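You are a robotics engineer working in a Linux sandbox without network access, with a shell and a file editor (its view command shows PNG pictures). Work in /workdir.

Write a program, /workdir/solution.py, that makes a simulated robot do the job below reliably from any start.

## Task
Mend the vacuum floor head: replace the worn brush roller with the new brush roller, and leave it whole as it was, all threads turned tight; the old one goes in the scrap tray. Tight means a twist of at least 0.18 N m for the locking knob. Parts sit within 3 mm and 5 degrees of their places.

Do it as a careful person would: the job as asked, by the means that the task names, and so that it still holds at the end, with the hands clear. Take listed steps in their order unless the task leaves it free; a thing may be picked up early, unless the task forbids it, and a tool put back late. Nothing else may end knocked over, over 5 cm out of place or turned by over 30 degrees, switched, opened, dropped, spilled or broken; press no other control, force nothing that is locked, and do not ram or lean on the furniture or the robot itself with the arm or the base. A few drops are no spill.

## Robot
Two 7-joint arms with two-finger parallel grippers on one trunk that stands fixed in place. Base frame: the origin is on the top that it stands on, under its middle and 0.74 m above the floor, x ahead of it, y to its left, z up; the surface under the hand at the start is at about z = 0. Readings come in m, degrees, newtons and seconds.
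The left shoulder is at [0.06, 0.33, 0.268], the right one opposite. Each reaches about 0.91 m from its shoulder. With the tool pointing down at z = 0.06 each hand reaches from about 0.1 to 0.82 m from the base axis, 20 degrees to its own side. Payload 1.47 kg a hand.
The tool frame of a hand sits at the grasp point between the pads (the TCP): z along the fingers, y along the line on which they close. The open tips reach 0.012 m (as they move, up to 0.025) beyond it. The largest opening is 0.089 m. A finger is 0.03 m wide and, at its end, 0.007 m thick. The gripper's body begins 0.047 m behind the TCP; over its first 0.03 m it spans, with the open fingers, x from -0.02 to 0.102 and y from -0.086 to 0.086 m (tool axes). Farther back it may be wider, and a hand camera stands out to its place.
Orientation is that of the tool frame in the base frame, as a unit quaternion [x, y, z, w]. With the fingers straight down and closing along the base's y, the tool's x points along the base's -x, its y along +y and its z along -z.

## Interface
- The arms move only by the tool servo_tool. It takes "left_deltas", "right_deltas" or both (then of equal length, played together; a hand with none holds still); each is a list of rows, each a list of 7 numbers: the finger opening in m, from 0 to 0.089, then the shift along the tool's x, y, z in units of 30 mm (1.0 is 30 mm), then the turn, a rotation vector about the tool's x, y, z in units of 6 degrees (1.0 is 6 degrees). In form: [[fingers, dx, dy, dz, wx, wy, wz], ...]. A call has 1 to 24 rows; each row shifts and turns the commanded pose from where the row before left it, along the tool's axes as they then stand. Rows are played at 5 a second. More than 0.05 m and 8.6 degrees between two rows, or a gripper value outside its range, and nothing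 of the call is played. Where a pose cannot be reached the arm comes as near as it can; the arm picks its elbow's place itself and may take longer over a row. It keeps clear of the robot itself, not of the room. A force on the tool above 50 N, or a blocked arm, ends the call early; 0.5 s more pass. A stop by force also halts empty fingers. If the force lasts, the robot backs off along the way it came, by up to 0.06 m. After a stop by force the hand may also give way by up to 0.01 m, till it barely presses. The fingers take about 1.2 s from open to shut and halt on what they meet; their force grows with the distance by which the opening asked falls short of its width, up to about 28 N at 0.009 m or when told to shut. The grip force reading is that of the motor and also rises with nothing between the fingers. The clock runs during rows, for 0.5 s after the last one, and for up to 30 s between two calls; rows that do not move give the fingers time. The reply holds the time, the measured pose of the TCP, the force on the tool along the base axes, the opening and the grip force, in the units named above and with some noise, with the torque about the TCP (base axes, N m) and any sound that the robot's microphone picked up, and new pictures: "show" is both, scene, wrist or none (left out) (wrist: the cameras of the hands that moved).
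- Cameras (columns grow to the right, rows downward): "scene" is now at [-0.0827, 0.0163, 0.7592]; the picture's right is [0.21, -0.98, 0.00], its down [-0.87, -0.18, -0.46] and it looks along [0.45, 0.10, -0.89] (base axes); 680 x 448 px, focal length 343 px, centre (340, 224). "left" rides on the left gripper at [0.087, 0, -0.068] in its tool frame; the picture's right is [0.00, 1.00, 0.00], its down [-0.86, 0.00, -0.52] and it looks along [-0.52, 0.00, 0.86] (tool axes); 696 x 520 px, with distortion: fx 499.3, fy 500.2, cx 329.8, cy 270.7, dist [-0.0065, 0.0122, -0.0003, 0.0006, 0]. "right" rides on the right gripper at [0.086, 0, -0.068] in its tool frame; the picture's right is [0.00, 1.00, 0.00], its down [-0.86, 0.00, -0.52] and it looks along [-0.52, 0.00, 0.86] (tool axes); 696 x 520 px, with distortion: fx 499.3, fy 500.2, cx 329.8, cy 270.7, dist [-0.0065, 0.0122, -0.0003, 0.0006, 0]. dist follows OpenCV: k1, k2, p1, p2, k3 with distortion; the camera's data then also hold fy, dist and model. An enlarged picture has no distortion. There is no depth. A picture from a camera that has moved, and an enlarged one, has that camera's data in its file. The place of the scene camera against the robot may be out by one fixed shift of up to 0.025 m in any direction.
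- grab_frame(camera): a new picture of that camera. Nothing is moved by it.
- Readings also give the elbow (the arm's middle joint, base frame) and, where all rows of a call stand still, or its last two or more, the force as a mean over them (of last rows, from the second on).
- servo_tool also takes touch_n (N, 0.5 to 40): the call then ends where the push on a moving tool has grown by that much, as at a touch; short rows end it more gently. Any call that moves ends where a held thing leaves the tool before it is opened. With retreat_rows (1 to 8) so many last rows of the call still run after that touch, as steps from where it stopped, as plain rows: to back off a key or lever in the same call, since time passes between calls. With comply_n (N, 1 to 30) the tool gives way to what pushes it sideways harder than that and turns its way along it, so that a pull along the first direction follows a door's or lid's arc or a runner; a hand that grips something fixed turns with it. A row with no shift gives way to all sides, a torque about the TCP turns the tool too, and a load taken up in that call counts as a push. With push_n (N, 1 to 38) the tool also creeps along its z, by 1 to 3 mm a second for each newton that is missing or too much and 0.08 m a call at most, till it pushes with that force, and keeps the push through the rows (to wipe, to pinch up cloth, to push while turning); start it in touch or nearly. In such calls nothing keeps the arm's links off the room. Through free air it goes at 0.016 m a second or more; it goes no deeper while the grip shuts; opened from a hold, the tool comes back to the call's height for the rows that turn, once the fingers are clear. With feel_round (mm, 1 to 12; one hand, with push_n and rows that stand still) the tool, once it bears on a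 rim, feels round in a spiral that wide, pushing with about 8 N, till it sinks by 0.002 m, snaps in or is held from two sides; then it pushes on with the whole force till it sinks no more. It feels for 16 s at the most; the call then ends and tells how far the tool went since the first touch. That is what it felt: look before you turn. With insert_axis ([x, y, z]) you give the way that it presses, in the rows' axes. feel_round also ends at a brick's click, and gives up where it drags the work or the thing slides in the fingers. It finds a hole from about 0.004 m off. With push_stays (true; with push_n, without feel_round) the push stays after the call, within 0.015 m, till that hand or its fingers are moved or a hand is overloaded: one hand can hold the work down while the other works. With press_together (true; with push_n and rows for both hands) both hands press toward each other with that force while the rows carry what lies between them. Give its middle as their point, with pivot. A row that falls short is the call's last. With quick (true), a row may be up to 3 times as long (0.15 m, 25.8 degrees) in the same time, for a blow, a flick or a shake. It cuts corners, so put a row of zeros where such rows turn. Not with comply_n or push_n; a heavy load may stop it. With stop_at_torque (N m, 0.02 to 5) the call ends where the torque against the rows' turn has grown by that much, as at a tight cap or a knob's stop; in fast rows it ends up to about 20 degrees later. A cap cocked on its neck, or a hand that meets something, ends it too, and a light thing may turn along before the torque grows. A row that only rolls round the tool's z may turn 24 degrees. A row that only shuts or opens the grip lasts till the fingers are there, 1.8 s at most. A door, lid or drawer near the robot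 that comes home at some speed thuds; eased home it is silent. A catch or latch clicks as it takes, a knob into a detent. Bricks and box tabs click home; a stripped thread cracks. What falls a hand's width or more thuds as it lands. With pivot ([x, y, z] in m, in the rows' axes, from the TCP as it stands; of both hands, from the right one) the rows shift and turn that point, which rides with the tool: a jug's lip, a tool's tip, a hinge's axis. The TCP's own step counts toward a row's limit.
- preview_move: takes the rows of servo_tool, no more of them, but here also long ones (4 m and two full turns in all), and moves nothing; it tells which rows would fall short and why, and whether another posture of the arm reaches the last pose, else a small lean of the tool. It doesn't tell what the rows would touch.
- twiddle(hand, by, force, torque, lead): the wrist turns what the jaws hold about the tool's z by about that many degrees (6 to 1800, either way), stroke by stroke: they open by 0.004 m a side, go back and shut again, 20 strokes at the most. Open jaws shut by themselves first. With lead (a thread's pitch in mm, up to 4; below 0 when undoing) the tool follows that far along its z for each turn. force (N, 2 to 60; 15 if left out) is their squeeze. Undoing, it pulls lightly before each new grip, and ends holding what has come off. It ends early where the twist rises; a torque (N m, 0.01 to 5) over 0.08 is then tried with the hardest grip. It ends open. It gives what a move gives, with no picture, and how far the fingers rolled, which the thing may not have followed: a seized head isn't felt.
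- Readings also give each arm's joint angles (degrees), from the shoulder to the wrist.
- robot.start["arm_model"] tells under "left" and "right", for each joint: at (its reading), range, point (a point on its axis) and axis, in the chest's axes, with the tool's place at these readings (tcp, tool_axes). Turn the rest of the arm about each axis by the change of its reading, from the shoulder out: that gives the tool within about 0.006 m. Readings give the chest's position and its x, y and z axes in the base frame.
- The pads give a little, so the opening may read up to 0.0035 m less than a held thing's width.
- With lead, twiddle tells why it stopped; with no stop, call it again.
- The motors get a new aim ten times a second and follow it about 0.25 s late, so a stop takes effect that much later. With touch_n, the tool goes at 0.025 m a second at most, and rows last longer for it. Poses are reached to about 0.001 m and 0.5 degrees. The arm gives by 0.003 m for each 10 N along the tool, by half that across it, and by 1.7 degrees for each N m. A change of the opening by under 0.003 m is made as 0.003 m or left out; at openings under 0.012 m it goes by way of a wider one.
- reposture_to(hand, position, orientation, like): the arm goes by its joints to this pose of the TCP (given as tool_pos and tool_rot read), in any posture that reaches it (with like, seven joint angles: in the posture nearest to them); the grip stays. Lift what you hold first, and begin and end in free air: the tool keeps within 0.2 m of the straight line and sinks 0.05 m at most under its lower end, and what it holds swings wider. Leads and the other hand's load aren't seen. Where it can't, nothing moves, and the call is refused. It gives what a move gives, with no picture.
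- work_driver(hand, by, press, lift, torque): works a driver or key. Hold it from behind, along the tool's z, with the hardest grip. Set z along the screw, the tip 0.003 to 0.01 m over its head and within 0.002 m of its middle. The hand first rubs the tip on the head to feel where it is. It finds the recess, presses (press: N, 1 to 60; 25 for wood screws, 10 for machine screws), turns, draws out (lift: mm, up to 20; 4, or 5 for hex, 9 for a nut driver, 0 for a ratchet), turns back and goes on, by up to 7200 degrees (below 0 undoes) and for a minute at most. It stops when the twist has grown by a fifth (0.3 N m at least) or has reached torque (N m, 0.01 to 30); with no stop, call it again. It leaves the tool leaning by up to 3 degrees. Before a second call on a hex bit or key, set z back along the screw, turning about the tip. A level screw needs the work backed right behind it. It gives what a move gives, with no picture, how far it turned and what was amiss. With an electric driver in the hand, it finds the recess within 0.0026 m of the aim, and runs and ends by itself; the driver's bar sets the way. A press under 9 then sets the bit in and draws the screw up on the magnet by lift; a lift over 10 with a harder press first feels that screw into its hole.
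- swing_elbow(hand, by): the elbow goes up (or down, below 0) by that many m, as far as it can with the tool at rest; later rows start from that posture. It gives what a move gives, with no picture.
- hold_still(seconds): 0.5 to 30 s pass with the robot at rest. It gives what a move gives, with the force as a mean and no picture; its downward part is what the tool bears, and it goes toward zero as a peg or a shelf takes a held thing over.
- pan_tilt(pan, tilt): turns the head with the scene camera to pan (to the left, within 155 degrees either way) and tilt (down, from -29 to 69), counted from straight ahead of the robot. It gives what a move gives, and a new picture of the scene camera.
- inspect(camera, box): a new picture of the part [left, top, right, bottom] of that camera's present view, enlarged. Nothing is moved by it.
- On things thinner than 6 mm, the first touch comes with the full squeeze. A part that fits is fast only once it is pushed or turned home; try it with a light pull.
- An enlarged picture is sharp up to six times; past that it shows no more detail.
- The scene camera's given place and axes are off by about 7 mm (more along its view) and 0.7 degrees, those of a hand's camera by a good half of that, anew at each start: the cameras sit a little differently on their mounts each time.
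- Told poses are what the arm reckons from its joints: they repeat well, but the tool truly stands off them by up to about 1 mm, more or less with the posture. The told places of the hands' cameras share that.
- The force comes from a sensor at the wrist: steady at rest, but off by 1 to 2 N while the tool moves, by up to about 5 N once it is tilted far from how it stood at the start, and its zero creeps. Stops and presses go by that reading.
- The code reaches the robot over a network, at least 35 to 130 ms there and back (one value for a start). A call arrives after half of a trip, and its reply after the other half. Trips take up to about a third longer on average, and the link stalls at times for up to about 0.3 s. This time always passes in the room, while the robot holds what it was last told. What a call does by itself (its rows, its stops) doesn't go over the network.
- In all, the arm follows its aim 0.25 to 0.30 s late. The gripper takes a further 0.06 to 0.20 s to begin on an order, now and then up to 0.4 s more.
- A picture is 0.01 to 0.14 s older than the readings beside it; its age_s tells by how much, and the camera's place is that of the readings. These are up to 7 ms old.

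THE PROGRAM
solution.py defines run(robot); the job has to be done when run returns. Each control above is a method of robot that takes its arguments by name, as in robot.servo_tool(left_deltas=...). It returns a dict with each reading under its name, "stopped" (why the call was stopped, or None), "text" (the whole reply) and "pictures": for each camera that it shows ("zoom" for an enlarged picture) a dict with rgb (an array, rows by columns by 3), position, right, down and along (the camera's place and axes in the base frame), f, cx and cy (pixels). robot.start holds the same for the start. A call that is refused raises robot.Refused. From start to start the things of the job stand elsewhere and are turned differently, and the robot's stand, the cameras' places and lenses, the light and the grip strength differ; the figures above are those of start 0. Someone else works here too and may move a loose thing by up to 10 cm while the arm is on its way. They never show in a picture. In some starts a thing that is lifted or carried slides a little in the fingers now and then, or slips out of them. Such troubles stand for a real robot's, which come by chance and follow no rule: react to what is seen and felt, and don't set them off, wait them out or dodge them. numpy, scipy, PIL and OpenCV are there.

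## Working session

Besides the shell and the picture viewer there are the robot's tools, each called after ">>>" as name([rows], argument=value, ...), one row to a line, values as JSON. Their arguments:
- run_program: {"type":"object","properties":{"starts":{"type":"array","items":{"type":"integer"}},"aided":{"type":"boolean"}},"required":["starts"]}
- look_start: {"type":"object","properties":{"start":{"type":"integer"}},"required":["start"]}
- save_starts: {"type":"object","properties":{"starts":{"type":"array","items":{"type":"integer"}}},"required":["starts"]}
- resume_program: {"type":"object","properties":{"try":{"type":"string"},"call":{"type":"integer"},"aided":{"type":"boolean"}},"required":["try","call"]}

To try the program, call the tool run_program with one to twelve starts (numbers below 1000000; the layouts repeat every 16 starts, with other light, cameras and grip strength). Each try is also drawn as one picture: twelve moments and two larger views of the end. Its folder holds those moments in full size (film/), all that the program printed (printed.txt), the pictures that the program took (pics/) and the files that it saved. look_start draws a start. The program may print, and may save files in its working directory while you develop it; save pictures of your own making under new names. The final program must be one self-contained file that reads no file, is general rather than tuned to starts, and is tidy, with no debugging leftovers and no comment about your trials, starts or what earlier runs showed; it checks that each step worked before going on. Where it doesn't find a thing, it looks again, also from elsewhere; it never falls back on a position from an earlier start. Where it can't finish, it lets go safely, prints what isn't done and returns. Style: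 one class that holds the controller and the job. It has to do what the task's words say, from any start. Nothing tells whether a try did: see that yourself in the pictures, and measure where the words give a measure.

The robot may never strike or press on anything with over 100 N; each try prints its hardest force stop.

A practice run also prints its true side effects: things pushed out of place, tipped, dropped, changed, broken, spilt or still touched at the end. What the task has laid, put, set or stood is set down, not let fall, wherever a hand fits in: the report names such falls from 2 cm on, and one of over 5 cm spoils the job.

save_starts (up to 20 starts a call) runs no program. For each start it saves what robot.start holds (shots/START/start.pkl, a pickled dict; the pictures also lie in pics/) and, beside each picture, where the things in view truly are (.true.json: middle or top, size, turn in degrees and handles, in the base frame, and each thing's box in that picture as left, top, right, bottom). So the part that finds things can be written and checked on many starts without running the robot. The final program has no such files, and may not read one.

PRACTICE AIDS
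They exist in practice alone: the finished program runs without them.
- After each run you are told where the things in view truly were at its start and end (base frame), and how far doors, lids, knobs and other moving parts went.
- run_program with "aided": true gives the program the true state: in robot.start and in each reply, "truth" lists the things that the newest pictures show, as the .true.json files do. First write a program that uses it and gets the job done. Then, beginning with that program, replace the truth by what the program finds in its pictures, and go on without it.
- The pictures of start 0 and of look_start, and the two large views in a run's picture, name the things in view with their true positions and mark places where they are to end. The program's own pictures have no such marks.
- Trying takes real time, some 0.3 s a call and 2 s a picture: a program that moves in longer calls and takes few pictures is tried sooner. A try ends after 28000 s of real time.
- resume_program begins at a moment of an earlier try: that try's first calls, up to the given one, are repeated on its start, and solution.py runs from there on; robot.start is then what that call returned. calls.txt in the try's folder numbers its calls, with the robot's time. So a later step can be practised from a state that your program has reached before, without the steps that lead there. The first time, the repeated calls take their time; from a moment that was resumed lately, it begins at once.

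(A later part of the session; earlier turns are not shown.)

```bash
cd /workdir && cat dev/sight.py
```

```text
"""Replaces the worn brush roller of a vacuum floor head.

Things are found by fitting models of their shapes to the hand cameras' pictures. Poses are 4 x 4 matrices in the
base frame. A hand's pose has its origin at the TCP, z up along the fingers and x the way its camera looks.
"""
import itertools
from types import SimpleNamespace

import cv2
import numpy as np
from scipy.optimize import least_squares
from scipy.spatial.transform import Rotation


# ---------------------------------------------------------------------------------------------------- geometry

def frame(x=0.0, y=0.0, z=0.0, yaw=0.0, pitch=0.0, roll=0.0):
    """A pose from m and degrees, or a stack of poses where lists of numbers are given."""
    numbers = np.stack(np.broadcast_arrays(x, y, z, yaw, pitch, roll), -1).astype(float)
    pose = np.zeros((*numbers.shape[:-1], 4, 4)) + np.eye(4)
    pose[..., :3, :3] = Rotation.from_euler("ZYX", numbers[..., 3:], degrees=True).as_matrix()
    pose[..., :3, 3] = numbers[..., :3]
    return pose


def apply(pose, points):
    return points @ pose[..., :3, :3].swapaxes(-1, -2) + pose[..., None, :3, 3]


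def relative(base, pose):
    return np.linalg.inv(base) @ pose


def raised(pose, by):
    return frame(z=by) @ pose


def level(pose, height):
    return raised(pose, height - pose[2, 3])


def at_least(pose, height):
    return level(pose, max(height, pose[2, 3]))


def angles(pose):
    """Yaw, pitch and roll in degrees."""
    return Rotation.from_matrix(pose[..., :3, :3]).as_euler("ZYX", degrees=True).T


def apart(a, b):
    """Distance (m) and angle (degrees) between two poses."""
    step = relative(a, b)
    return np.linalg.norm(step[:3, 3]), np.degrees(Rotation.from_matrix(step[:3, :3]).magnitude())


def wrap(angle):
    return (angle + 180) % 360 - 180


def line(start, end, step, turn=8.0):
    """Poses from start (left out) to end, at most step (m) and turn (degrees) apart."""
    distance, angle = apart(start, end)
    shares = np.linspace(0, 1, int(max(distance / step, angle / turn) * 0.999) + 2)[1:, None]
    change = relative(start, end)
    poses = frame(*(shares * change[:3, 3]).T)
    poses[:, :3, :3] = Rotation.from_rotvec(shares * Rotation.from_matrix(change[:3, :3]).as_rotvec()).as_matrix()
    return list(start @ poses)


def patch(low, high):
    """Points that cover a level rectangle."""
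    axes = [np.linspace(a, b, int((b - a) / 0.02) + 2) for a, b in zip(low, high)]
    return np.array(list(itertools.product(*axes, [0.0])))


# ------------------------------------------------------------------------------------------------------ shapes
# A shape is a list of convex solids (colour, corners), the hindmost first. Measures are given in mm.

TABLE, BODY, PLATE, YELLOW, ORANGE, WORN, RED, JOURNAL, STEEL, HIDDEN = range(10)
COLOURS = np.float32([[196, 186, 150], [56, 55, 53], [156, 158, 155], [205, 175, 60], [155, 75, 27], [97, 90, 76],
                      [155, 57, 52], [140, 140, 140], [130, 130, 124], [40, 40, 40]])
SIDES = (-1, 1)


def block(colour, x, y, z):
    return colour, np.array(list(itertools.product(x, y, z))) / 1000


def drum(colour, axis, span, centre, radius):
    turn = np.linspace(0, 2 * np.pi, 24, endpoint=False)
    ring = np.c_[np.cos(turn), np.sin(turn)] * radius + centre
    return colour, np.vstack([np.insert(ring, axis, end, axis=1) for end in span]) / 1000


def merged(*solids):
    return solids[0][0], np.vstack([corners for _, corners in solids])


def roller(colour):
    return [merged(drum(colour, 0, (-102.5, 102.5), (0, 0), 18), drum(colour, 0, (-103.9, 103.9), (0, 0), 16.6)),
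            *(drum(JOURNAL, 0, (103.9 * s, 119 * s), (0, 0), 10) for s in SIDES)]


def placed(shape, pose):
    return [(colour, apply(pose, corners)) for colour, corners in shape]


# The head and its sole plate have their origin on the table between the studs, with x toward the neck.
DECK = (-44, 24.3), (-99, 99)
SHELL = [block(BODY, *DECK, (2, 27.5)), drum(BODY, 0, (44.5, 84.6), (0, 19.1), 14.9),
         drum(BODY, 0, (24.3, 44.5), (0, 19.1), 17.6),
         *(drum(BODY, 1, (100.4 * s, 115.5 * s), (-4.1, 25.1), 23.7) for s in SIDES),
         block(BODY, (-109.8, -40.4), (-124.6, 124.6), (1, 28)),
         *(block(BODY, (-106, -44.4), (108.2 * s, 124.7 * s), (1, 38)) for s in SIDES)]
STUDS = [drum(STEEL, 2, (27.5, 44), (0, 50 * s), 2.5) for s in SIDES]
BARS = [((-109.7, -95.2), (-124.7, 124.7)), ((-55, -36.3), (-124.7, 124.7)),
        *(((-109.7, -36.3), (106.1 * s, 124.7 * s)) for s in SIDES)]
SOLE_RIM = [block(BODY, (-36, 18), (-75, 75), (28, 32)), *(block(BODY, x, y, (38.3, 42)) for x, y in BARS)]
SOLE = [block(PLATE, (-36, 18), (-75, 75), (32,)), *(block(PLATE, x, y, (42,)) for x, y in BARS)]
KNOB = [drum(YELLOW, 2, (1.2, 12.9), (0, 0), 12.6)]
WORN_ROLLER, NEW_ROLLER = roller(WORN), roller(ORANGE)
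TRAY = [merged(block(RED, (-139.3, 139.3), (-35, 35), (3, 30)), block(RED, (-132, 132), (-42.3, 42.3), (3, 30)))]


# ------------------------------------------------------------------------------------------------------ vision

MIX = np.float32([[1 / 3, 2, 0], [1 / 3, -2, 2], [1 / 3, 0, -2]])
CELL = 0.004
CORNER = np.array([-0.1, -0.9])
GRID = CORNER + CELL * np.stack(np.meshgrid(np.arange(225), np.arange(450)), -1)


def features(rgb):
    """Log brightness and two log colour ratios: shading changes only the first."""
    return np.log(np.float32(rgb) + 16) @ MIX


SHADES = features(COLOURS)


def tip_reach(gap):
    """How far the finger tips stand beyond the TCP at this opening."""
    return np.sqrt(0.055 ** 2 - (gap / 2 - 0.009) ** 2) - 0.0295


def make_view(picture, hand_pose, gap, fix):
    """A picture ready for measuring. fix corrects the camera's told place; hidden marks the fingers and the rim."""
    lens = np.array([[picture["f"], 0, picture["cx"]], [0, picture.get("fy", picture["f"]), picture["cy"]], [0, 0, 1]])
    rgb = cv2.undistort(np.asarray(picture["rgb"]), lens, np.array(picture.get("dist", np.zeros(5)), float))
    told = np.eye(4)
    told[:3] = np.column_stack([picture[key] for key in ("right", "down", "along", "position")])
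    view = SimpleNamespace(lens=lens, told=told, fix=fix, rgb=cv2.GaussianBlur(np.float32(rgb), (0, 0), 0.8),
                           hidden=np.ones(rgb.shape[:2], np.uint8))
    view.hidden[4:-4, 4:-4] = 0
    tip, half = -1000 * tip_reach(gap), 500 * gap
    for s in SIDES:
        for _, corners in (block(HIDDEN, (-17, 17), (s * (half - 1.5), s * (half + 10)), (tip - 1.5, tip + 60)),
                           block(HIDDEN, (-17, 17), (s * half, s * (half + 17)), (tip + 18, tip + 60)),
                           block(HIDDEN, (-12, 12), (s * half, s * (half + 30)), (tip + 40, tip + 60))):
            cv2.fillConvexPoly(view.hidden, cv2.convexHull(np.int32(project(view, apply(hand_pose, corners)))), 1)
    return view


def project(view, points, fix=None):
    camera = view.told @ frame(*(view.fix if fix is None else fix))
    rays = (points - camera[:3, 3]) @ camera[:3, :3] @ view.lens.T
    return rays[..., :2] / np.maximum(rays[..., 2:], 0.01)


def sample(image, pixels, mode=cv2.INTER_LINEAR):
    return cv2.remap(image, np.float32(pixels), None, mode, borderMode=cv2.BORDER_REPLICATE)


def paint(shape, to_pixels, size):
    """Draws a shape: gives an image of colour numbers and each solid's outline as numbers of its corners."""
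    labels, outlines = np.zeros(size, np.uint8), []
    for colour, corners in shape:
        pixels = np.float32(np.clip(to_pixels(corners), -3000, 3000))
        outlines.append(cv2.convexHull(pixels, returnPoints=False)[:, 0])
        cv2.fillConvexPoly(labels, np.int32(np.round(pixels[outlines[-1]] * 16)), colour, shift=4)
    return labels, outlines


def outline(view, shape, pose, behind, before):
    """The visible outline of a shape: its points, their normals in the picture, the colour step across them, and
    where a shine may turn that step round."""
    camera = relative(pose, view.told)[0, 3]  # a journal is in front of its roller when seen from beyond that end
    shape = sorted(shape, key=lambda solid: (solid[0] == JOURNAL) * (camera / solid[1][0, 0] - 1 if solid[0] == JOURNAL else 0))
    cover = [(HIDDEN, corners) for _, corners in before]
    labels, hulls = paint([*behind, *placed(shape, pose), *cover], lambda p: project(view, p), view.hidden.shape)
    labels[view.hidden > 0] = HIDDEN
    a, b, colour = map(np.concatenate, zip(*((corners[hull], corners[np.roll(hull, -1)], np.full(len(hull), colour))
                                             for (colour, corners), hull in zip(shape, hulls[len(behind):]))))
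    along = project(view, apply(pose, b)) - project(view, apply(pose, a))
    length = np.linalg.norm(along, axis=1) + 1e-9
    count = np.clip(np.round(length / 6), 1, 150).astype(int)
    edge = np.repeat(np.arange(len(a)), count)
    share = (np.arange(len(edge)) - np.repeat(np.cumsum(count) - count, count) + 0.5) / count[edge]
    points = a[edge] + (b - a)[edge] * share[:, None]
    normals = (along[:, ::-1] * (1, -1) / length[:, None])[edge]
    across = project(view, apply(pose, points)) + normals * np.array([-2, 2, 4])[:, None, None]
    inner, outer, farther = sample(labels, across, cv2.INTER_NEAREST)
    step = SHADES[inner] - SHADES[outer]
    keep = (inner == colour[edge]) & (outer == farther) & (outer < STEEL) & (np.linalg.norm(step, axis=1) > 0.3)
    keep &= (inner != BODY) | (points[:, 2] > 0.012)  # lower down, the dark body merges with its shadow
    keep &= (inner != JOURNAL) | (outer != TABLE)     # and a journal mirrors the table
    shiny = np.isin(inner, (WORN, JOURNAL)) & np.isin(outer, (BODY, PLATE, WORN))
    return points[keep], normals[keep], step[keep], shiny[keep]


def find_edges(view, shape, pose, behind, before, reach):
    """Pairs the outline's points with picture edges of the right colours within reach (pixels).
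    Gives the points, their normals, the edges' pixels and which of them were found."""
    points, normals, step, shiny = outline(view, shape, pose, behind, before)
    if not len(points):
        return points, normals, normals, np.zeros(0, bool)
    pixels = project(view, apply(pose, points))
    step[np.linalg.norm(step[:, 1:], axis=1) > 1.2 * abs(step[:, 0]), 0] = 0
    offsets = np.arange(-reach - 4, reach + 5)
    across = pixels[:, None] + normals[:, None] * offsets[:, None]
    seen = sum(sample(view.rgb, across + normals[:, None, ::-1] * (t, -t)) for t in (-2, 0, 2)) / 3 + 16
    profile = np.einsum("nsc,nc->ns", seen / seen.mean(1, keepdims=True) @ MIX, step / (step ** 2).sum(1)[:, None])
    slope, rise = profile[:, 2:-4] - profile[:, 4:-2], profile[:, :-8] - profile[:, 8:]
    sign = np.where(shiny[:, None], np.sign(slope), 1)
    slope, rise = slope * sign, rise * sign[:, 1:-1]
    peak = (slope[:, 1:-1] >= slope[:, :-2]) & (slope[:, 1:-1] > slope[:, 2:])
    merit = peak * np.minimum(slope[:, 1:-1], np.minimum(rise, 0.6)) * (1 - 0.5 * (offsets[4:-4] / reach) ** 2)
    best = merit.argmax(1)
    low, top, high = (slope[np.arange(len(best)), best + i] for i in range(3))
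    shift = offsets[4:-4][best] + np.clip((high - low) / (4 * top - 2 * low - 2 * high + 1e-9), -0.5, 0.5)
    return points, normals, pixels + normals * shift[:, None], merit.max(1) > 0.08


def fit(views, shape, start, slack, behind=(), before=(), reaches=(14, 7, 4), calibrate=False):
    """Moves a shape onto the edges in the views; slack tells how free it is along and about its own axes.
    With calibrate the camera's fix is fitted too. Gives the pose and the match: the share of the outline that
    lies on edges, taken along whichever of the shape's level axes is borne out less."""
    scale = np.r_[slack, np.array([0.005, 0.005, 0.008, 0.6, 0.6, 0.6]) * calibrate]
    state, free = np.r_[np.zeros(6), views[0].fix], scale > 0

    def errors(numbers):
        pose, fix = start @ frame(*numbers[:6]), numbers[6:] if calibrate else None
        return np.concatenate([((project(view, apply(pose, points), fix) - pixels) * normals).sum(1)
                               for view, (points, normals, pixels, _) in zip(views, edges)])

    def misfit(x):
        state[free] = x * scale[free]
        return np.r_[errors(state)[found], 0.5 * x]

    for reach in reaches:
        edges = [find_edges(view, shape, start @ frame(*state[:6]), behind, before, reach) for view in views]
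        found = np.concatenate([edge[3] for edge in edges])
        if found.sum() < 12:
            return start, 0.0
        misfit(least_squares(misfit, state[free] / scale[free], loss="cauchy", f_scale=reach / 4, max_nfev=15).x)
        if calibrate:
            views[0].fix[:] = state[6:]
    left = errors(state)
    weights = [(errors(state + 0.001 * np.eye(12)[axis]) - left) ** 2 for axis in (0, 1)]
    return start @ frame(*state[:6]), min(w[found & (abs(left) < 2.5)].sum() / (w.sum() + 1) for w in weights)


def split_table(view):
    """Which pixels show bare table (the large, smooth, beige regions), and each pixel's colour against the table's."""
    colours = features(cv2.GaussianBlur(view.rgb, (0, 0), 1.3))
    change = np.linalg.norm(np.dstack(np.gradient(colours * np.float32([1, 0.6, 0.6]), axis=(0, 1))), axis=2)
    smooth = np.uint8((change < 0.006 + 2 * np.median(change)) & (view.hidden == 0))
    count, regions, stats, _ = cv2.connectedComponentsWithStats(cv2.erode(smooth, np.ones((5, 5))), connectivity=4)
    area = stats[:, cv2.CC_STAT_AREA] * (np.arange(count) > 0)
    mean = np.stack([np.bincount(regions.ravel(), colours[..., c].ravel()) for c in range(3)], 1) / stats[:, -1:]
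    main = np.argmax(area * np.clip(mean[:, 2], 0.01, 0.6) * (mean[:, 1] < 0.5))
    alike = (area > 8000) & (abs(mean - mean[main]) < (0.9, 0.15, 0.15)).all(1)
    table = alike[regions] & (abs(colours - mean[main])[..., 1:] < 0.3).all(2)
    sums = cv2.blur(cv2.blur(np.dstack([colours, np.ones_like(change)]) * table[..., None], (101, 101)), (101, 101))
    local = (sums[..., :3] + 0.01 * mean[main]) / (sums[..., 3:] + 0.01)
    return cv2.dilate(np.uint8(table), np.ones((7, 7))), np.float32(colours - local)


def from_above(view, image, height):
    """An image of the view laid on the grid at that height, and which cells the view shows."""
    pixels = project(view, np.insert(GRID, 2, height, axis=2))
    return sample(image, pixels), sample(view.hidden, pixels, cv2.INTER_NEAREST) == 0


def read_map(cells, points):
    column, row = np.moveaxis(np.int32(np.clip((points[..., :2] - CORNER) / CELL + 0.5, 0, (224, 449))), -1, 0)
    return cells[row, column]


def mark(cells, points, pose, value):
    cv2.fillConvexPoly(cells, cv2.convexHull(np.int32((apply(pose, points)[:, :2] - CORNER) / CELL + 0.5)), value)


def distance_map(free):
    return cv2.distanceTransform(np.uint8(free), cv2.DIST_L2, 5) * CELL


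def candidates(views, shape, height, allowed):
    """Level poses at which the colours in the views look most like the shape, with its origin at that height."""
    corners = np.vstack([corners for _, corners in shape])
    colours = [colour for colour in np.unique(paint(shape, lambda p: p[:, :2] / CELL + 50, (101, 101))[0]) if 0 < colour < JOURNAL]
    usual = SHADES[colours] - SHADES[TABLE]
    likeness, seen = np.zeros((*GRID.shape[:2], len(colours)), np.float32), 0
    for view in views:
        table, contrast = split_table(view)
        top, shown = from_above(view, np.dstack([contrast, table]), height + 0.8 * corners[:, 2].max())
        spreads = np.array([0.35, 0.15, 0.15]) + 0.25 * abs(usual) * (0, 1, 1)
        like = np.exp(-0.5 * (((top[..., None, :3] - usual) / spreads) ** 2).sum(-1))
        likeness += like * (1 - top[..., 3:]) * shown[..., None]
        seen = seen + shown
    likeness /= np.maximum(seen, 1)[..., None]
    size = int(np.linalg.norm(corners[:, :2], axis=1).max() / CELL) + 5
    yaws, scores = np.arange(0, 360 if size > 10 else 1, 6), []
    for yaw in yaws:
        labels, _ = paint(placed(shape, frame(yaw=yaw)), lambda p: p[:, :2] / CELL + size, (2 * size + 1,) * 2)
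        ring = (cv2.dilate(labels, np.ones((7, 7))) > 0) & (cv2.dilate(labels, np.ones((3, 3))) == 0)
        scores.append(sum(cv2.filter2D(likeness[..., i], -1, np.float32(
            (labels == colour) / max((labels == colour).sum(), 1) - 0.7 * ring / ring.sum())) for i, colour in enumerate(colours)))
    score, best = np.max(scores, 0) * allowed / len(colours), np.argmax(scores, 0)
    for _ in range(3):
        cell = np.unravel_index(score.argmax(), score.shape)
        if score[cell] > 0.08:
            yield frame(*GRID[cell], height, yaws[best[cell]])
        score[np.linalg.norm(GRID - GRID[cell], axis=2) < 0.03] = 0
```

```bash
cd /workdir && sed -n 1,400p dev/job.py
```

```text
# --------------------------------------------------------------------------------------------------- the robot

FLIP = np.diag([-1.0, 1.0, -1.0, 1.0])      # between a hand's pose and the robot's tool frame
SIDE = {"left": 1, "right": -1}
SHOULDER = {hand: np.array([0.06, 0.33 * side]) for hand, side in SIDE.items()}
REST = {hand: frame(0.39, 0.47 * side, 0.42, 180, 20) for hand, side in SIDE.items()}
WRIST = 0.247                               # from the TCP up to the wrist
HAND = patch((-0.11, -0.07), (0.03, 0.07))  # the gripper's body and its camera, from above
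FINGERS = np.array([[0, -0.023, 0], [0, 0.023, 0]])
OPEN = 0.089
CARRY, HOVER = 0.10, 0.17                   # heights of the TCP on its way, with and without a load
STROKE = 144                                # the wrist turns a knob from this far on one side to the other
LEAD = 0.001 / 360                          # the studs' thread, m a degree
UNTHREADED = 0.0063                         # a knob's height over its seat when it only rests on the thread
TIGHT = 0.27                                # N m
GIVE = 0.0004                               # the arm's give along the tool, m a newton
FLAT, LOOSE = (0.02, 0.02, 0, 10, 0, 0), (0.02, 0.02, 0.01, 10, 10, 10)
WEAK, FOUND, SURE = 0.2, 0.33, 0.55         # matches of a fit


class FloorHeadRepair:
    """One hand works at a time. A step that goes wrong raises RuntimeError; it is then tried again from wherever
    the things have got to."""

    def __init__(self, robot):
        self.robot, self.reading = robot, robot.start
        self.hand, self.aim, self.opening, self.held = None, None, OPEN, None
        self.unloaded = self.untwisted = 0.0
        self.fix = {hand: np.zeros(6) for hand in SIDE}
        self.bare, self.headroom = np.ones((2, *GRID.shape[:2]))
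        self.blocked = []                   # (hand, point) where a finger couldn't go in this step

        self.head = self.thing("floor head", SHELL)
        self.tray = self.thing("scrap tray", TRAY)
        self.plate = self.thing("sole plate", SOLE, seat=frame(), lying=-0.028, width=0.012, opening=0.032,
                                grips=frame(x=-0.012, z=0.060, yaw=[0, 180]))
        self.knobs = [self.thing(f"{name} locking knob", KNOB, seat=frame(y=0.05 * s, z=0.032), width=0.025,
                                 opening=0.038, grips=frame(z=[0.0305]), turns=range(0, 360, 15))
                      for name, s in zip(("first", "second"), SIDES)]
        self.worn, self.new = (
            self.thing(f"{name} brush roller", shape, seat=frame(x=-0.075, z=0.026, yaw=90), lying=0.018,
                       width=0.036, opening=0.044, grips=frame(x=[-0.045, -0.07], z=height), turns=(0, 180),
                       rolls=(0, -9, 9, -16, 16), slack=LOOSE)
            for name, shape, height in (("worn", WORN_ROLLER, 0.0195), ("new", NEW_ROLLER, 0.0165)))
        self.new.mounted = False
        self.things = [self.head, self.tray, self.worn, self.new, self.plate, *self.knobs]

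    @staticmethod
    def thing(name, shape, **traits):
        """seat: its place on the head. lying: its origin's height on the table. grips: hand poses in its own frame.
        turns, rolls: angles at which it is the same. in_hand: its pose in the hand. lost: its pose is a guess."""
        corners = np.vstack([corners for _, corners in shape])
        usual = dict(name=name, shape=shape, cover=patch(corners.min(0)[:2], corners.max(0)[:2]), seat=None, lying=0.0,
                     turns=(0,), rolls=(0,), slack=FLAT, pose=None, in_hand=None, lost=False, mounted="seat" in traits)
        return SimpleNamespace(**{**usual, **traits})

    # ------------------------------------------------------------------------------------------------- the job

    def run(self):
        steps = [("find the head, the new roller and the tray", self.find_all, None),
                 *((f"calibrate the {hand} camera", self.calibrate, hand) for hand in SIDE),
                 *((f"take off the {knob.name}", self.take_off, knob) for knob in self.knobs),
                 ("take off the sole plate", self.take_off, self.plate),
                 ("put the worn roller in the scrap tray", self.scrap, self.worn),
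                 ("lay the new roller in its seats", self.seat_roller, self.new),
                 ("put the sole plate back", self.seat_plate, self.plate),
                 *((f"screw the {knob.name} on tight", self.screw_on, knob) for knob in self.knobs)]
        while steps and self.attempt(*steps[0]):
            steps.pop(0)
        self.attempt("move the hands clear", self.use, None)
        print("Not done: " + "; ".join(name for name, *_ in steps) if steps else "The floor head is mended.")

    def attempt(self, name, step, subject, tries=8):
        self.blocked = []
        for _ in range(tries):
            try:
                for thing in self.things:
                    if thing.lost and subject:
                        self.seek(thing)
                step(subject)
                return True
            except (RuntimeError, self.robot.Refused) as trouble:
                print(f"While trying to {name}: {trouble}")
                self.let_go()
        return False

    def find_all(self, _):
        views = self.survey()
        for thing in (self.head, self.new, self.tray):
            if not self.search(views, thing):
                raise RuntimeError(f"the {thing.name} is not to be seen")
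        self.map_table(views)

    def take_off(self, part):
        self.use(self.best_hand(self.head, part))
        self.pick(part)
        if part.mounted and part.shape is KNOB:
            self.unscrew(part)
        self.lift(part)
        self.park(part)

    def scrap(self, part):
        self.fetch(part, self.tray)
        goal = self.hover(part, self.tray, frame(z=0.022))
        if self.lower(goal, 0.03) > 0.008:
            raise RuntimeError("the roller is caught on the tray's rim")
        self.release(part.opening)
        self.confirm(part, self.tray, frame(z=0.022), (0.025, 0.025, 0))

    def seat_roller(self, part):
        self.fetch(part, self.head)
        goal = self.hover(part, self.head, raised(part.seat, 0.0035))
        if all(self.lower(goal @ frame(x=0.0013 * n), 0.025, beyond=0) > 0.007 for n in (0, 1, -1, 2, -2)):
            raise RuntimeError("the roller doesn't go into its seats")
        self.release(part.opening)
        self.confirm(part, self.head, part.seat, (0.004, 0.004, 0.005))
        part.mounted = True

    def seat_plate(self, part):
        self.fetch(part, self.head)
        goal = self.hover(part, self.head, part.seat)
        if self.lower(goal, 0.025) > 0.003 and self.feel_for_hole(goal) > 0.004:
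            raise RuntimeError("the plate doesn't find its studs")
        self.release(part.opening)
        self.confirm(part, self.head, part.seat, (0.002, 0.002, 0.0025))
        part.mounted = True

    # ------------------------------------------------------------------------------------------------- threads

    def unscrew(self, knob):
        """Turns the gripped knob until a light pull finds it free."""
        stud, turned, tight = self.aim[:3, 3].copy(), 0, True
        for _ in range(14):
            if tight:
                for force in (12, 13, 14):
                    self.bear(-20, force)
                self.ease()
            start = self.twist()
            tight = tight and self.turn(-24, 6) or self.turn(-STROKE - self.twist(), 24)
            turned += start - self.twist()
            if not tight and not self.is_threaded():
                return
            self.regrip(knob, stud + (0, 0, min(turned * LEAD, UNTHREADED)), STROKE)
        raise RuntimeError("it doesn't come off its stud")

    def start_thread(self, knob):
        """Sets the knob on its stud and keeps hold of it until it has taken the thread."""
        self.fetch(knob, self.head)
        goal = self.hover(knob, self.head, raised(knob.seat, UNTHREADED))
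        if self.lower(goal, 0.022) > 0.002 and self.feel_for_hole(goal) > 0.004:
            raise RuntimeError("it doesn't find its stud")
        self.bear(0, 4)
        self.turn(STROKE - self.twist(), 12)
        self.bear(0, 0)
        if not self.is_threaded():
            raise RuntimeError("it doesn't take the thread")
        knob.mounted, self.held = True, None

    def screw_on(self, knob):
        """Runs the knob down on the plate and twists it tight."""
        if knob.mounted:
            self.use(self.best_hand(self.head, knob))
            self.pick(knob, -STROKE)
        else:
            self.start_thread(knob)
        stud = np.r_[self.aim[:2, 3], (knob.seat @ knob.grips[0])[2, 3]]
        for _ in range(14):
            if self.turn(STROKE - self.twist(), 12):
                if self.twist() > STROKE - 60:
                    self.regrip(knob, stud, 0)
                if self.twist_tight():
                    break
            self.regrip(knob, stud, -STROKE)
        else:
            raise RuntimeError("it doesn't get tight")
        self.release(knob.opening)
        self.confirm(knob, self.head, knob.seat, (0, 0, 0.002))

    def twist_tight(self):
        """Turns on in small steps and tells whether two of them took the full torque."""
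        torques = [0.0, 0.0]
        while sorted(torques)[-2] < TIGHT and len(torques) < 24:
            self.bear(3, 10 + len(torques) / 2)
            torques.append(self.read("moment")[2] - self.untwisted)
        self.ease()
        return sorted(torques)[-2] >= TIGHT

    def along_thread(self, start, angle, step):
        """Poses that turn the hand with the knob, clockwise from above if angle is positive."""
        turns = np.linspace(0, angle, int(abs(angle) / step * 0.999) + 2)[1:]
        return list(start @ frame(z=-turns * LEAD, yaw=-turns))

    def turn(self, angle, step):
        """Turns a knob that runs freely. Tells whether it has come up against something."""
        return self.follow(self.along_thread(self.aim, angle, step), stop_at_torque=0.1)

    def bear(self, angle, force):
        """Turns slowly while pressing on the knob with that force, which keeps the head from turning along."""
        pressed = raised(self.aim, GIVE * np.clip(self.read("contact_force")[2] - self.unloaded - force, -14, 2))
        self.follow([pressed] + self.along_thread(pressed, angle, 4))

    def ease(self):
        self.follow([level(self.aim, self.pose()[2, 3])] * 2)

    def is_threaded(self):
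        """Pulls lightly on the knob."""
        start = self.aim
        stopped = self.follow(line(start, raised(start, 0.005), 0.001), touch_n=2.5)
        if stopped or self.read("contact_force")[2] < self.unloaded - 1.5:
            self.follow([start])
            return True
        return False

    def regrip(self, knob, place, twist):
        """Lets go of the knob, turns the wrist back to that twist and grips again with the TCP at that place."""
        self.set_opening(0.036)
        start, back = frame(*place, angles(self.aim)[0]), twist - self.twist()
        self.follow([start, *start @ frame(yaw=-np.linspace(0, back, int(abs(back) / 23.9) + 2)[1:])])
        self.move(self.aim, within=0.001)
        self.grip(knob)

    def twist(self):
        """The last joint's angle, counted clockwise from above."""
        return -SIDE[self.hand] * self.read("joint angles")[6]

    # ------------------------------------------------------------------------------------ picking and placing

    def fetch(self, part, base):
        """Takes the part up in a hand that can bring it to base, by way of the table if neither hand reaches both."""
        hand = self.best_hand(part, base)
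        if self.stretch(hand, part) > 0.3:
            self.use(self.best_hand(part))
            self.pick(part)
            self.lift(part)
            self.park(part, near=(part.pose[:2, 3] + base.pose[:2, 3]) / 2)
            hand = self.best_hand(part, base)
        self.use(hand)
        self.pick(part)
        self.lift(part)

    def pick(self, part, twist=STROKE):
        """Closes the fingers on the part, looking again at each stage of the way in case it has been moved.
        A knob on its stud is gripped with the wrist at that twist."""
        base = self.head if part.mounted else part
        symmetry, grip = self.choose_grip(part, twist)
        self.set_opening(OPEN, wait=False)
        self.travel(self.vantage(self.place_of(part) @ symmetry @ grip, HOVER + 0.02), tidy=True)
        self.track(base, self.look(), FLAT)
        self.set_opening(part.opening, wait=False)
        self.move(raised(self.place_of(part) @ symmetry @ grip, 0.05))
        self.track(base, self.look(), base.slack)
        goal = self.place_of(part) @ symmetry @ grip
        short = self.lower(goal, 0.03, beyond=0)
        if short > 0.006:
            self.shun(goal)
            raise RuntimeError(f"the fingers meet something beside the {part.name}")
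        if short > 0.001:
            self.move(raised(self.aim, 0.001))
        self.track(base, self.look(), base.slack)
        self.unloaded, self.untwisted = self.read("mean force")[2], self.read("moment")[2]
        part.in_hand = relative(self.pose(), self.place_of(part) @ symmetry)
        if apart(part.in_hand, np.linalg.inv(grip))[0] > 0.003 + short:
            raise RuntimeError(f"the {part.name} has been moved")
        self.grip(part)
        _, pitch, roll = angles(part.in_hand)
        part.in_hand = frame(part.in_hand[0, 3], 0, part.in_hand[2, 3], -angles(grip)[0], pitch, roll)

    def choose_grip(self, part, twist):
        """The way of taking the part that suits the arm best and keeps the hand and fingers off other things."""
        place = self.place_of(part)
        if part.mounted and part.shape is KNOB:
            return frame(yaw=self.heading(place[:2, 3]) - 180 - twist - angles(place)[0]), part.grips[0]
        ways = [(frame(yaw=turn, roll=roll), grip, abs(roll) / 8 + 20 * abs(grip[0, 3]))
                for turn in part.turns for roll in part.rolls[:1 if part.mounted else None] for grip in part.grips]
        poses = np.array([place @ symmetry @ grip for symmetry, grip, _ in ways])
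        costs = self.cost(poses) + [extra for *_, extra in ways]
        footprint = patch((-0.018, -part.opening / 2 - 0.016), (0.018, part.opening / 2 + 0.016))
        costs += 10 * (read_map(self.free_cells(part), apply(poses, footprint)) == 0).mean(1)
        if part is self.plate:
            costs += self.cost(self.head.pose @ np.array([grip for _, grip, _ in ways]))
        return ways[np.argmin(costs)][:2]

    def grip(self, part):
        self.set_opening(0)
        if abs(self.read("finger_gap") - part.width) > 0.004:
            self.head.lost, part.lost = part.mounted, True
            raise RuntimeError(f"the fingers didn't close on the {part.name}")

    def lift(self, part):
        """Takes the gripped part up, or leaves it where it is if it drags anything along."""
        start, mounted = self.aim, part.mounted
        part.pose, part.mounted, self.held = self.place_of(part), False, part
        caught = self.follow(line(start, raised(start, 0.025), 0.005), touch_n=4.5)
        if caught or self.read("contact_force")[2] < self.unloaded - 3.5:
            part.mounted, self.held = mounted, None
            self.follow(line(self.aim, start, 0.005), touch_n=8)
            raise RuntimeError(f"the {part.name} is caught")
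        self.move(at_least(self.aim, CARRY))

    def hover(self, part, base, seat):
        """Carries the held part over its seat on base and looks at both. Gives the hand's pose that puts it there."""
        goals = base.pose @ seat @ frame(yaw=list(part.turns)) @ np.linalg.inv(part.in_hand)
        best = np.argmin(self.cost(goals) + (part.shape is KNOB) * self.bearing(goals)[2] / 5)
        goal, way = goals[best], frame(yaw=part.turns[best])
        self.travel(self.vantage(goal, *((HOVER, -0.03) if part is self.plate else (CARRY + 0.02, 0.04))))
        view = self.look()
        if not self.track_held(view):
            raise RuntimeError(f"the {part.name} lies badly in the fingers")
        self.track(base, view, FLAT)
        goal = base.pose @ seat @ way @ np.linalg.inv(part.in_hand)
        self.move(level(goal, CARRY + 0.01))
        return goal

    def park(self, part, near=None):
        """Sets the held part down on a free spot of the table."""
        near, free = self.pose()[:2, 3] if near is None else near, self.free_cells(part)
        if part.shape is KNOB and self.worn.mounted:
            mark(free, self.plate.cover, self.free_spot(free, self.plate, self.plate.grips[0], self.head.pose[:2, 3]), 0)
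        place = self.free_spot(free, part, np.linalg.inv(part.in_hand), near)
        self.travel(level(place @ np.linalg.inv(part.in_hand), CARRY))
        self.track_held(self.look())
        if self.lower(place @ np.linalg.inv(part.in_hand), 0.04, beyond=0.008) > 0.005:
            mark(self.bare, part.cover / 2, place, 0)
            raise RuntimeError("the spot isn't free")
        self.release(part.opening)
        part.pose, part.slack = place, FLAT

    def free_cells(self, part):
        """The cells of bare table on which nothing but the part lies now."""
        free = self.bare.copy()
        for thing in self.things:
            if thing is not part and not thing.mounted:
                mark(free, thing.cover, thing.pose, 0)
        return free

    def free_spot(self, free, part, grip, near):
        """The nearest pose on the free cells with room round the part that the arm reaches well with that grip."""
        room = distance_map(free)
        cells = GRID[::4, ::4][room[::4, ::4] > 0.01]
        poses = np.vstack([frame(*cells.T, part.lying, yaw) for yaw in range(0, 360, 15)])
        margin = read_map(room, apply(poses, part.cover)).min(1) - (0.02 if part.shape is KNOB else 0)
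        usable = (margin > 0.006) & (self.strain(poses @ grip) < 8)
        if not usable.any():
            raise RuntimeError(f"there is no room to put the {part.name} down")
        hands = poses[usable] @ grip
        costs = self.cost(hands) + 10 * np.linalg.norm(hands[:, :2, 3] - near, axis=1)
        costs += 150 * np.maximum(0.025 - margin[usable], 0) + abs(wrap(angles(hands)[0] - angles(self.aim)[0])) / 180
        return poses[usable][costs.argmin()]

    def lower(self, goal, guard, beyond=0.003):
        """Goes down to goal, feeling for a touch from the guard height on. Gives how far above goal it ended."""
        self.move(raised(goal, guard))
        self.follow(line(self.aim, raised(goal, -beyond), 0.003), touch_n=3)
        return self.pose()[2, 3] - goal[2, 3]

    def feel_for_hole(self, goal):
        """Lets the held part feel its way over the stud. Gives how far above goal it ended."""
        self.follow([self.aim] * 3, push_n=6, feel_round=4)
        return self.aim[2, 3] - goal[2, 3]

    def release(self, opening):
        if self.held:
            self.held.pose, self.held = self.pose() @ self.held.in_hand, None
        self.set_opening(opening)
        self.move(raised(self.aim, 0.04), 0.015)

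    def let_go(self):
        """After trouble: sets down what is held, on a free spot or else where it is, and raises the hand."""
        for way_out in (self.set_aside, self.set_aside, self.set_down_here, self.rise):
            try:
                if self.hand and (self.held or way_out == self.rise):
                    way_out()
            except (RuntimeError, self.robot.Refused) as trouble:
                print(f"While letting go: {trouble}")

    def set_aside(self):
        self.park(self.held)

    def set_down_here(self):
        self.held.lost = True
        self.lower(level(self.aim, 0.026), self.aim[2, 3] - 0.026, beyond=0)
        self.release(self.held.opening)

    def rise(self):
        self.held = None
        self.set_opening(min(self.read("finger_gap") + 0.01, OPEN))
        self.aim = self.pose()
        goal = at_least(self.aim, HOVER)
        self.follow(line(self.aim, goal, 0.02))
        if not self.is_at(goal):
            self.reposture(frame(*(0.7 * goal[:2, 3] + 0.3 * REST[self.hand][:2, 3]), HOVER + 0.03, angles(goal)[0]))

    # ------------------------------------------------------------------------------------------------- looking

    def look(self):
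        self.follow([self.aim] * 2, show="wrist")
        return make_view(self.reading["pictures"][self.hand], self.pose(), self.read("finger_gap"), self.fix[self.hand])
```

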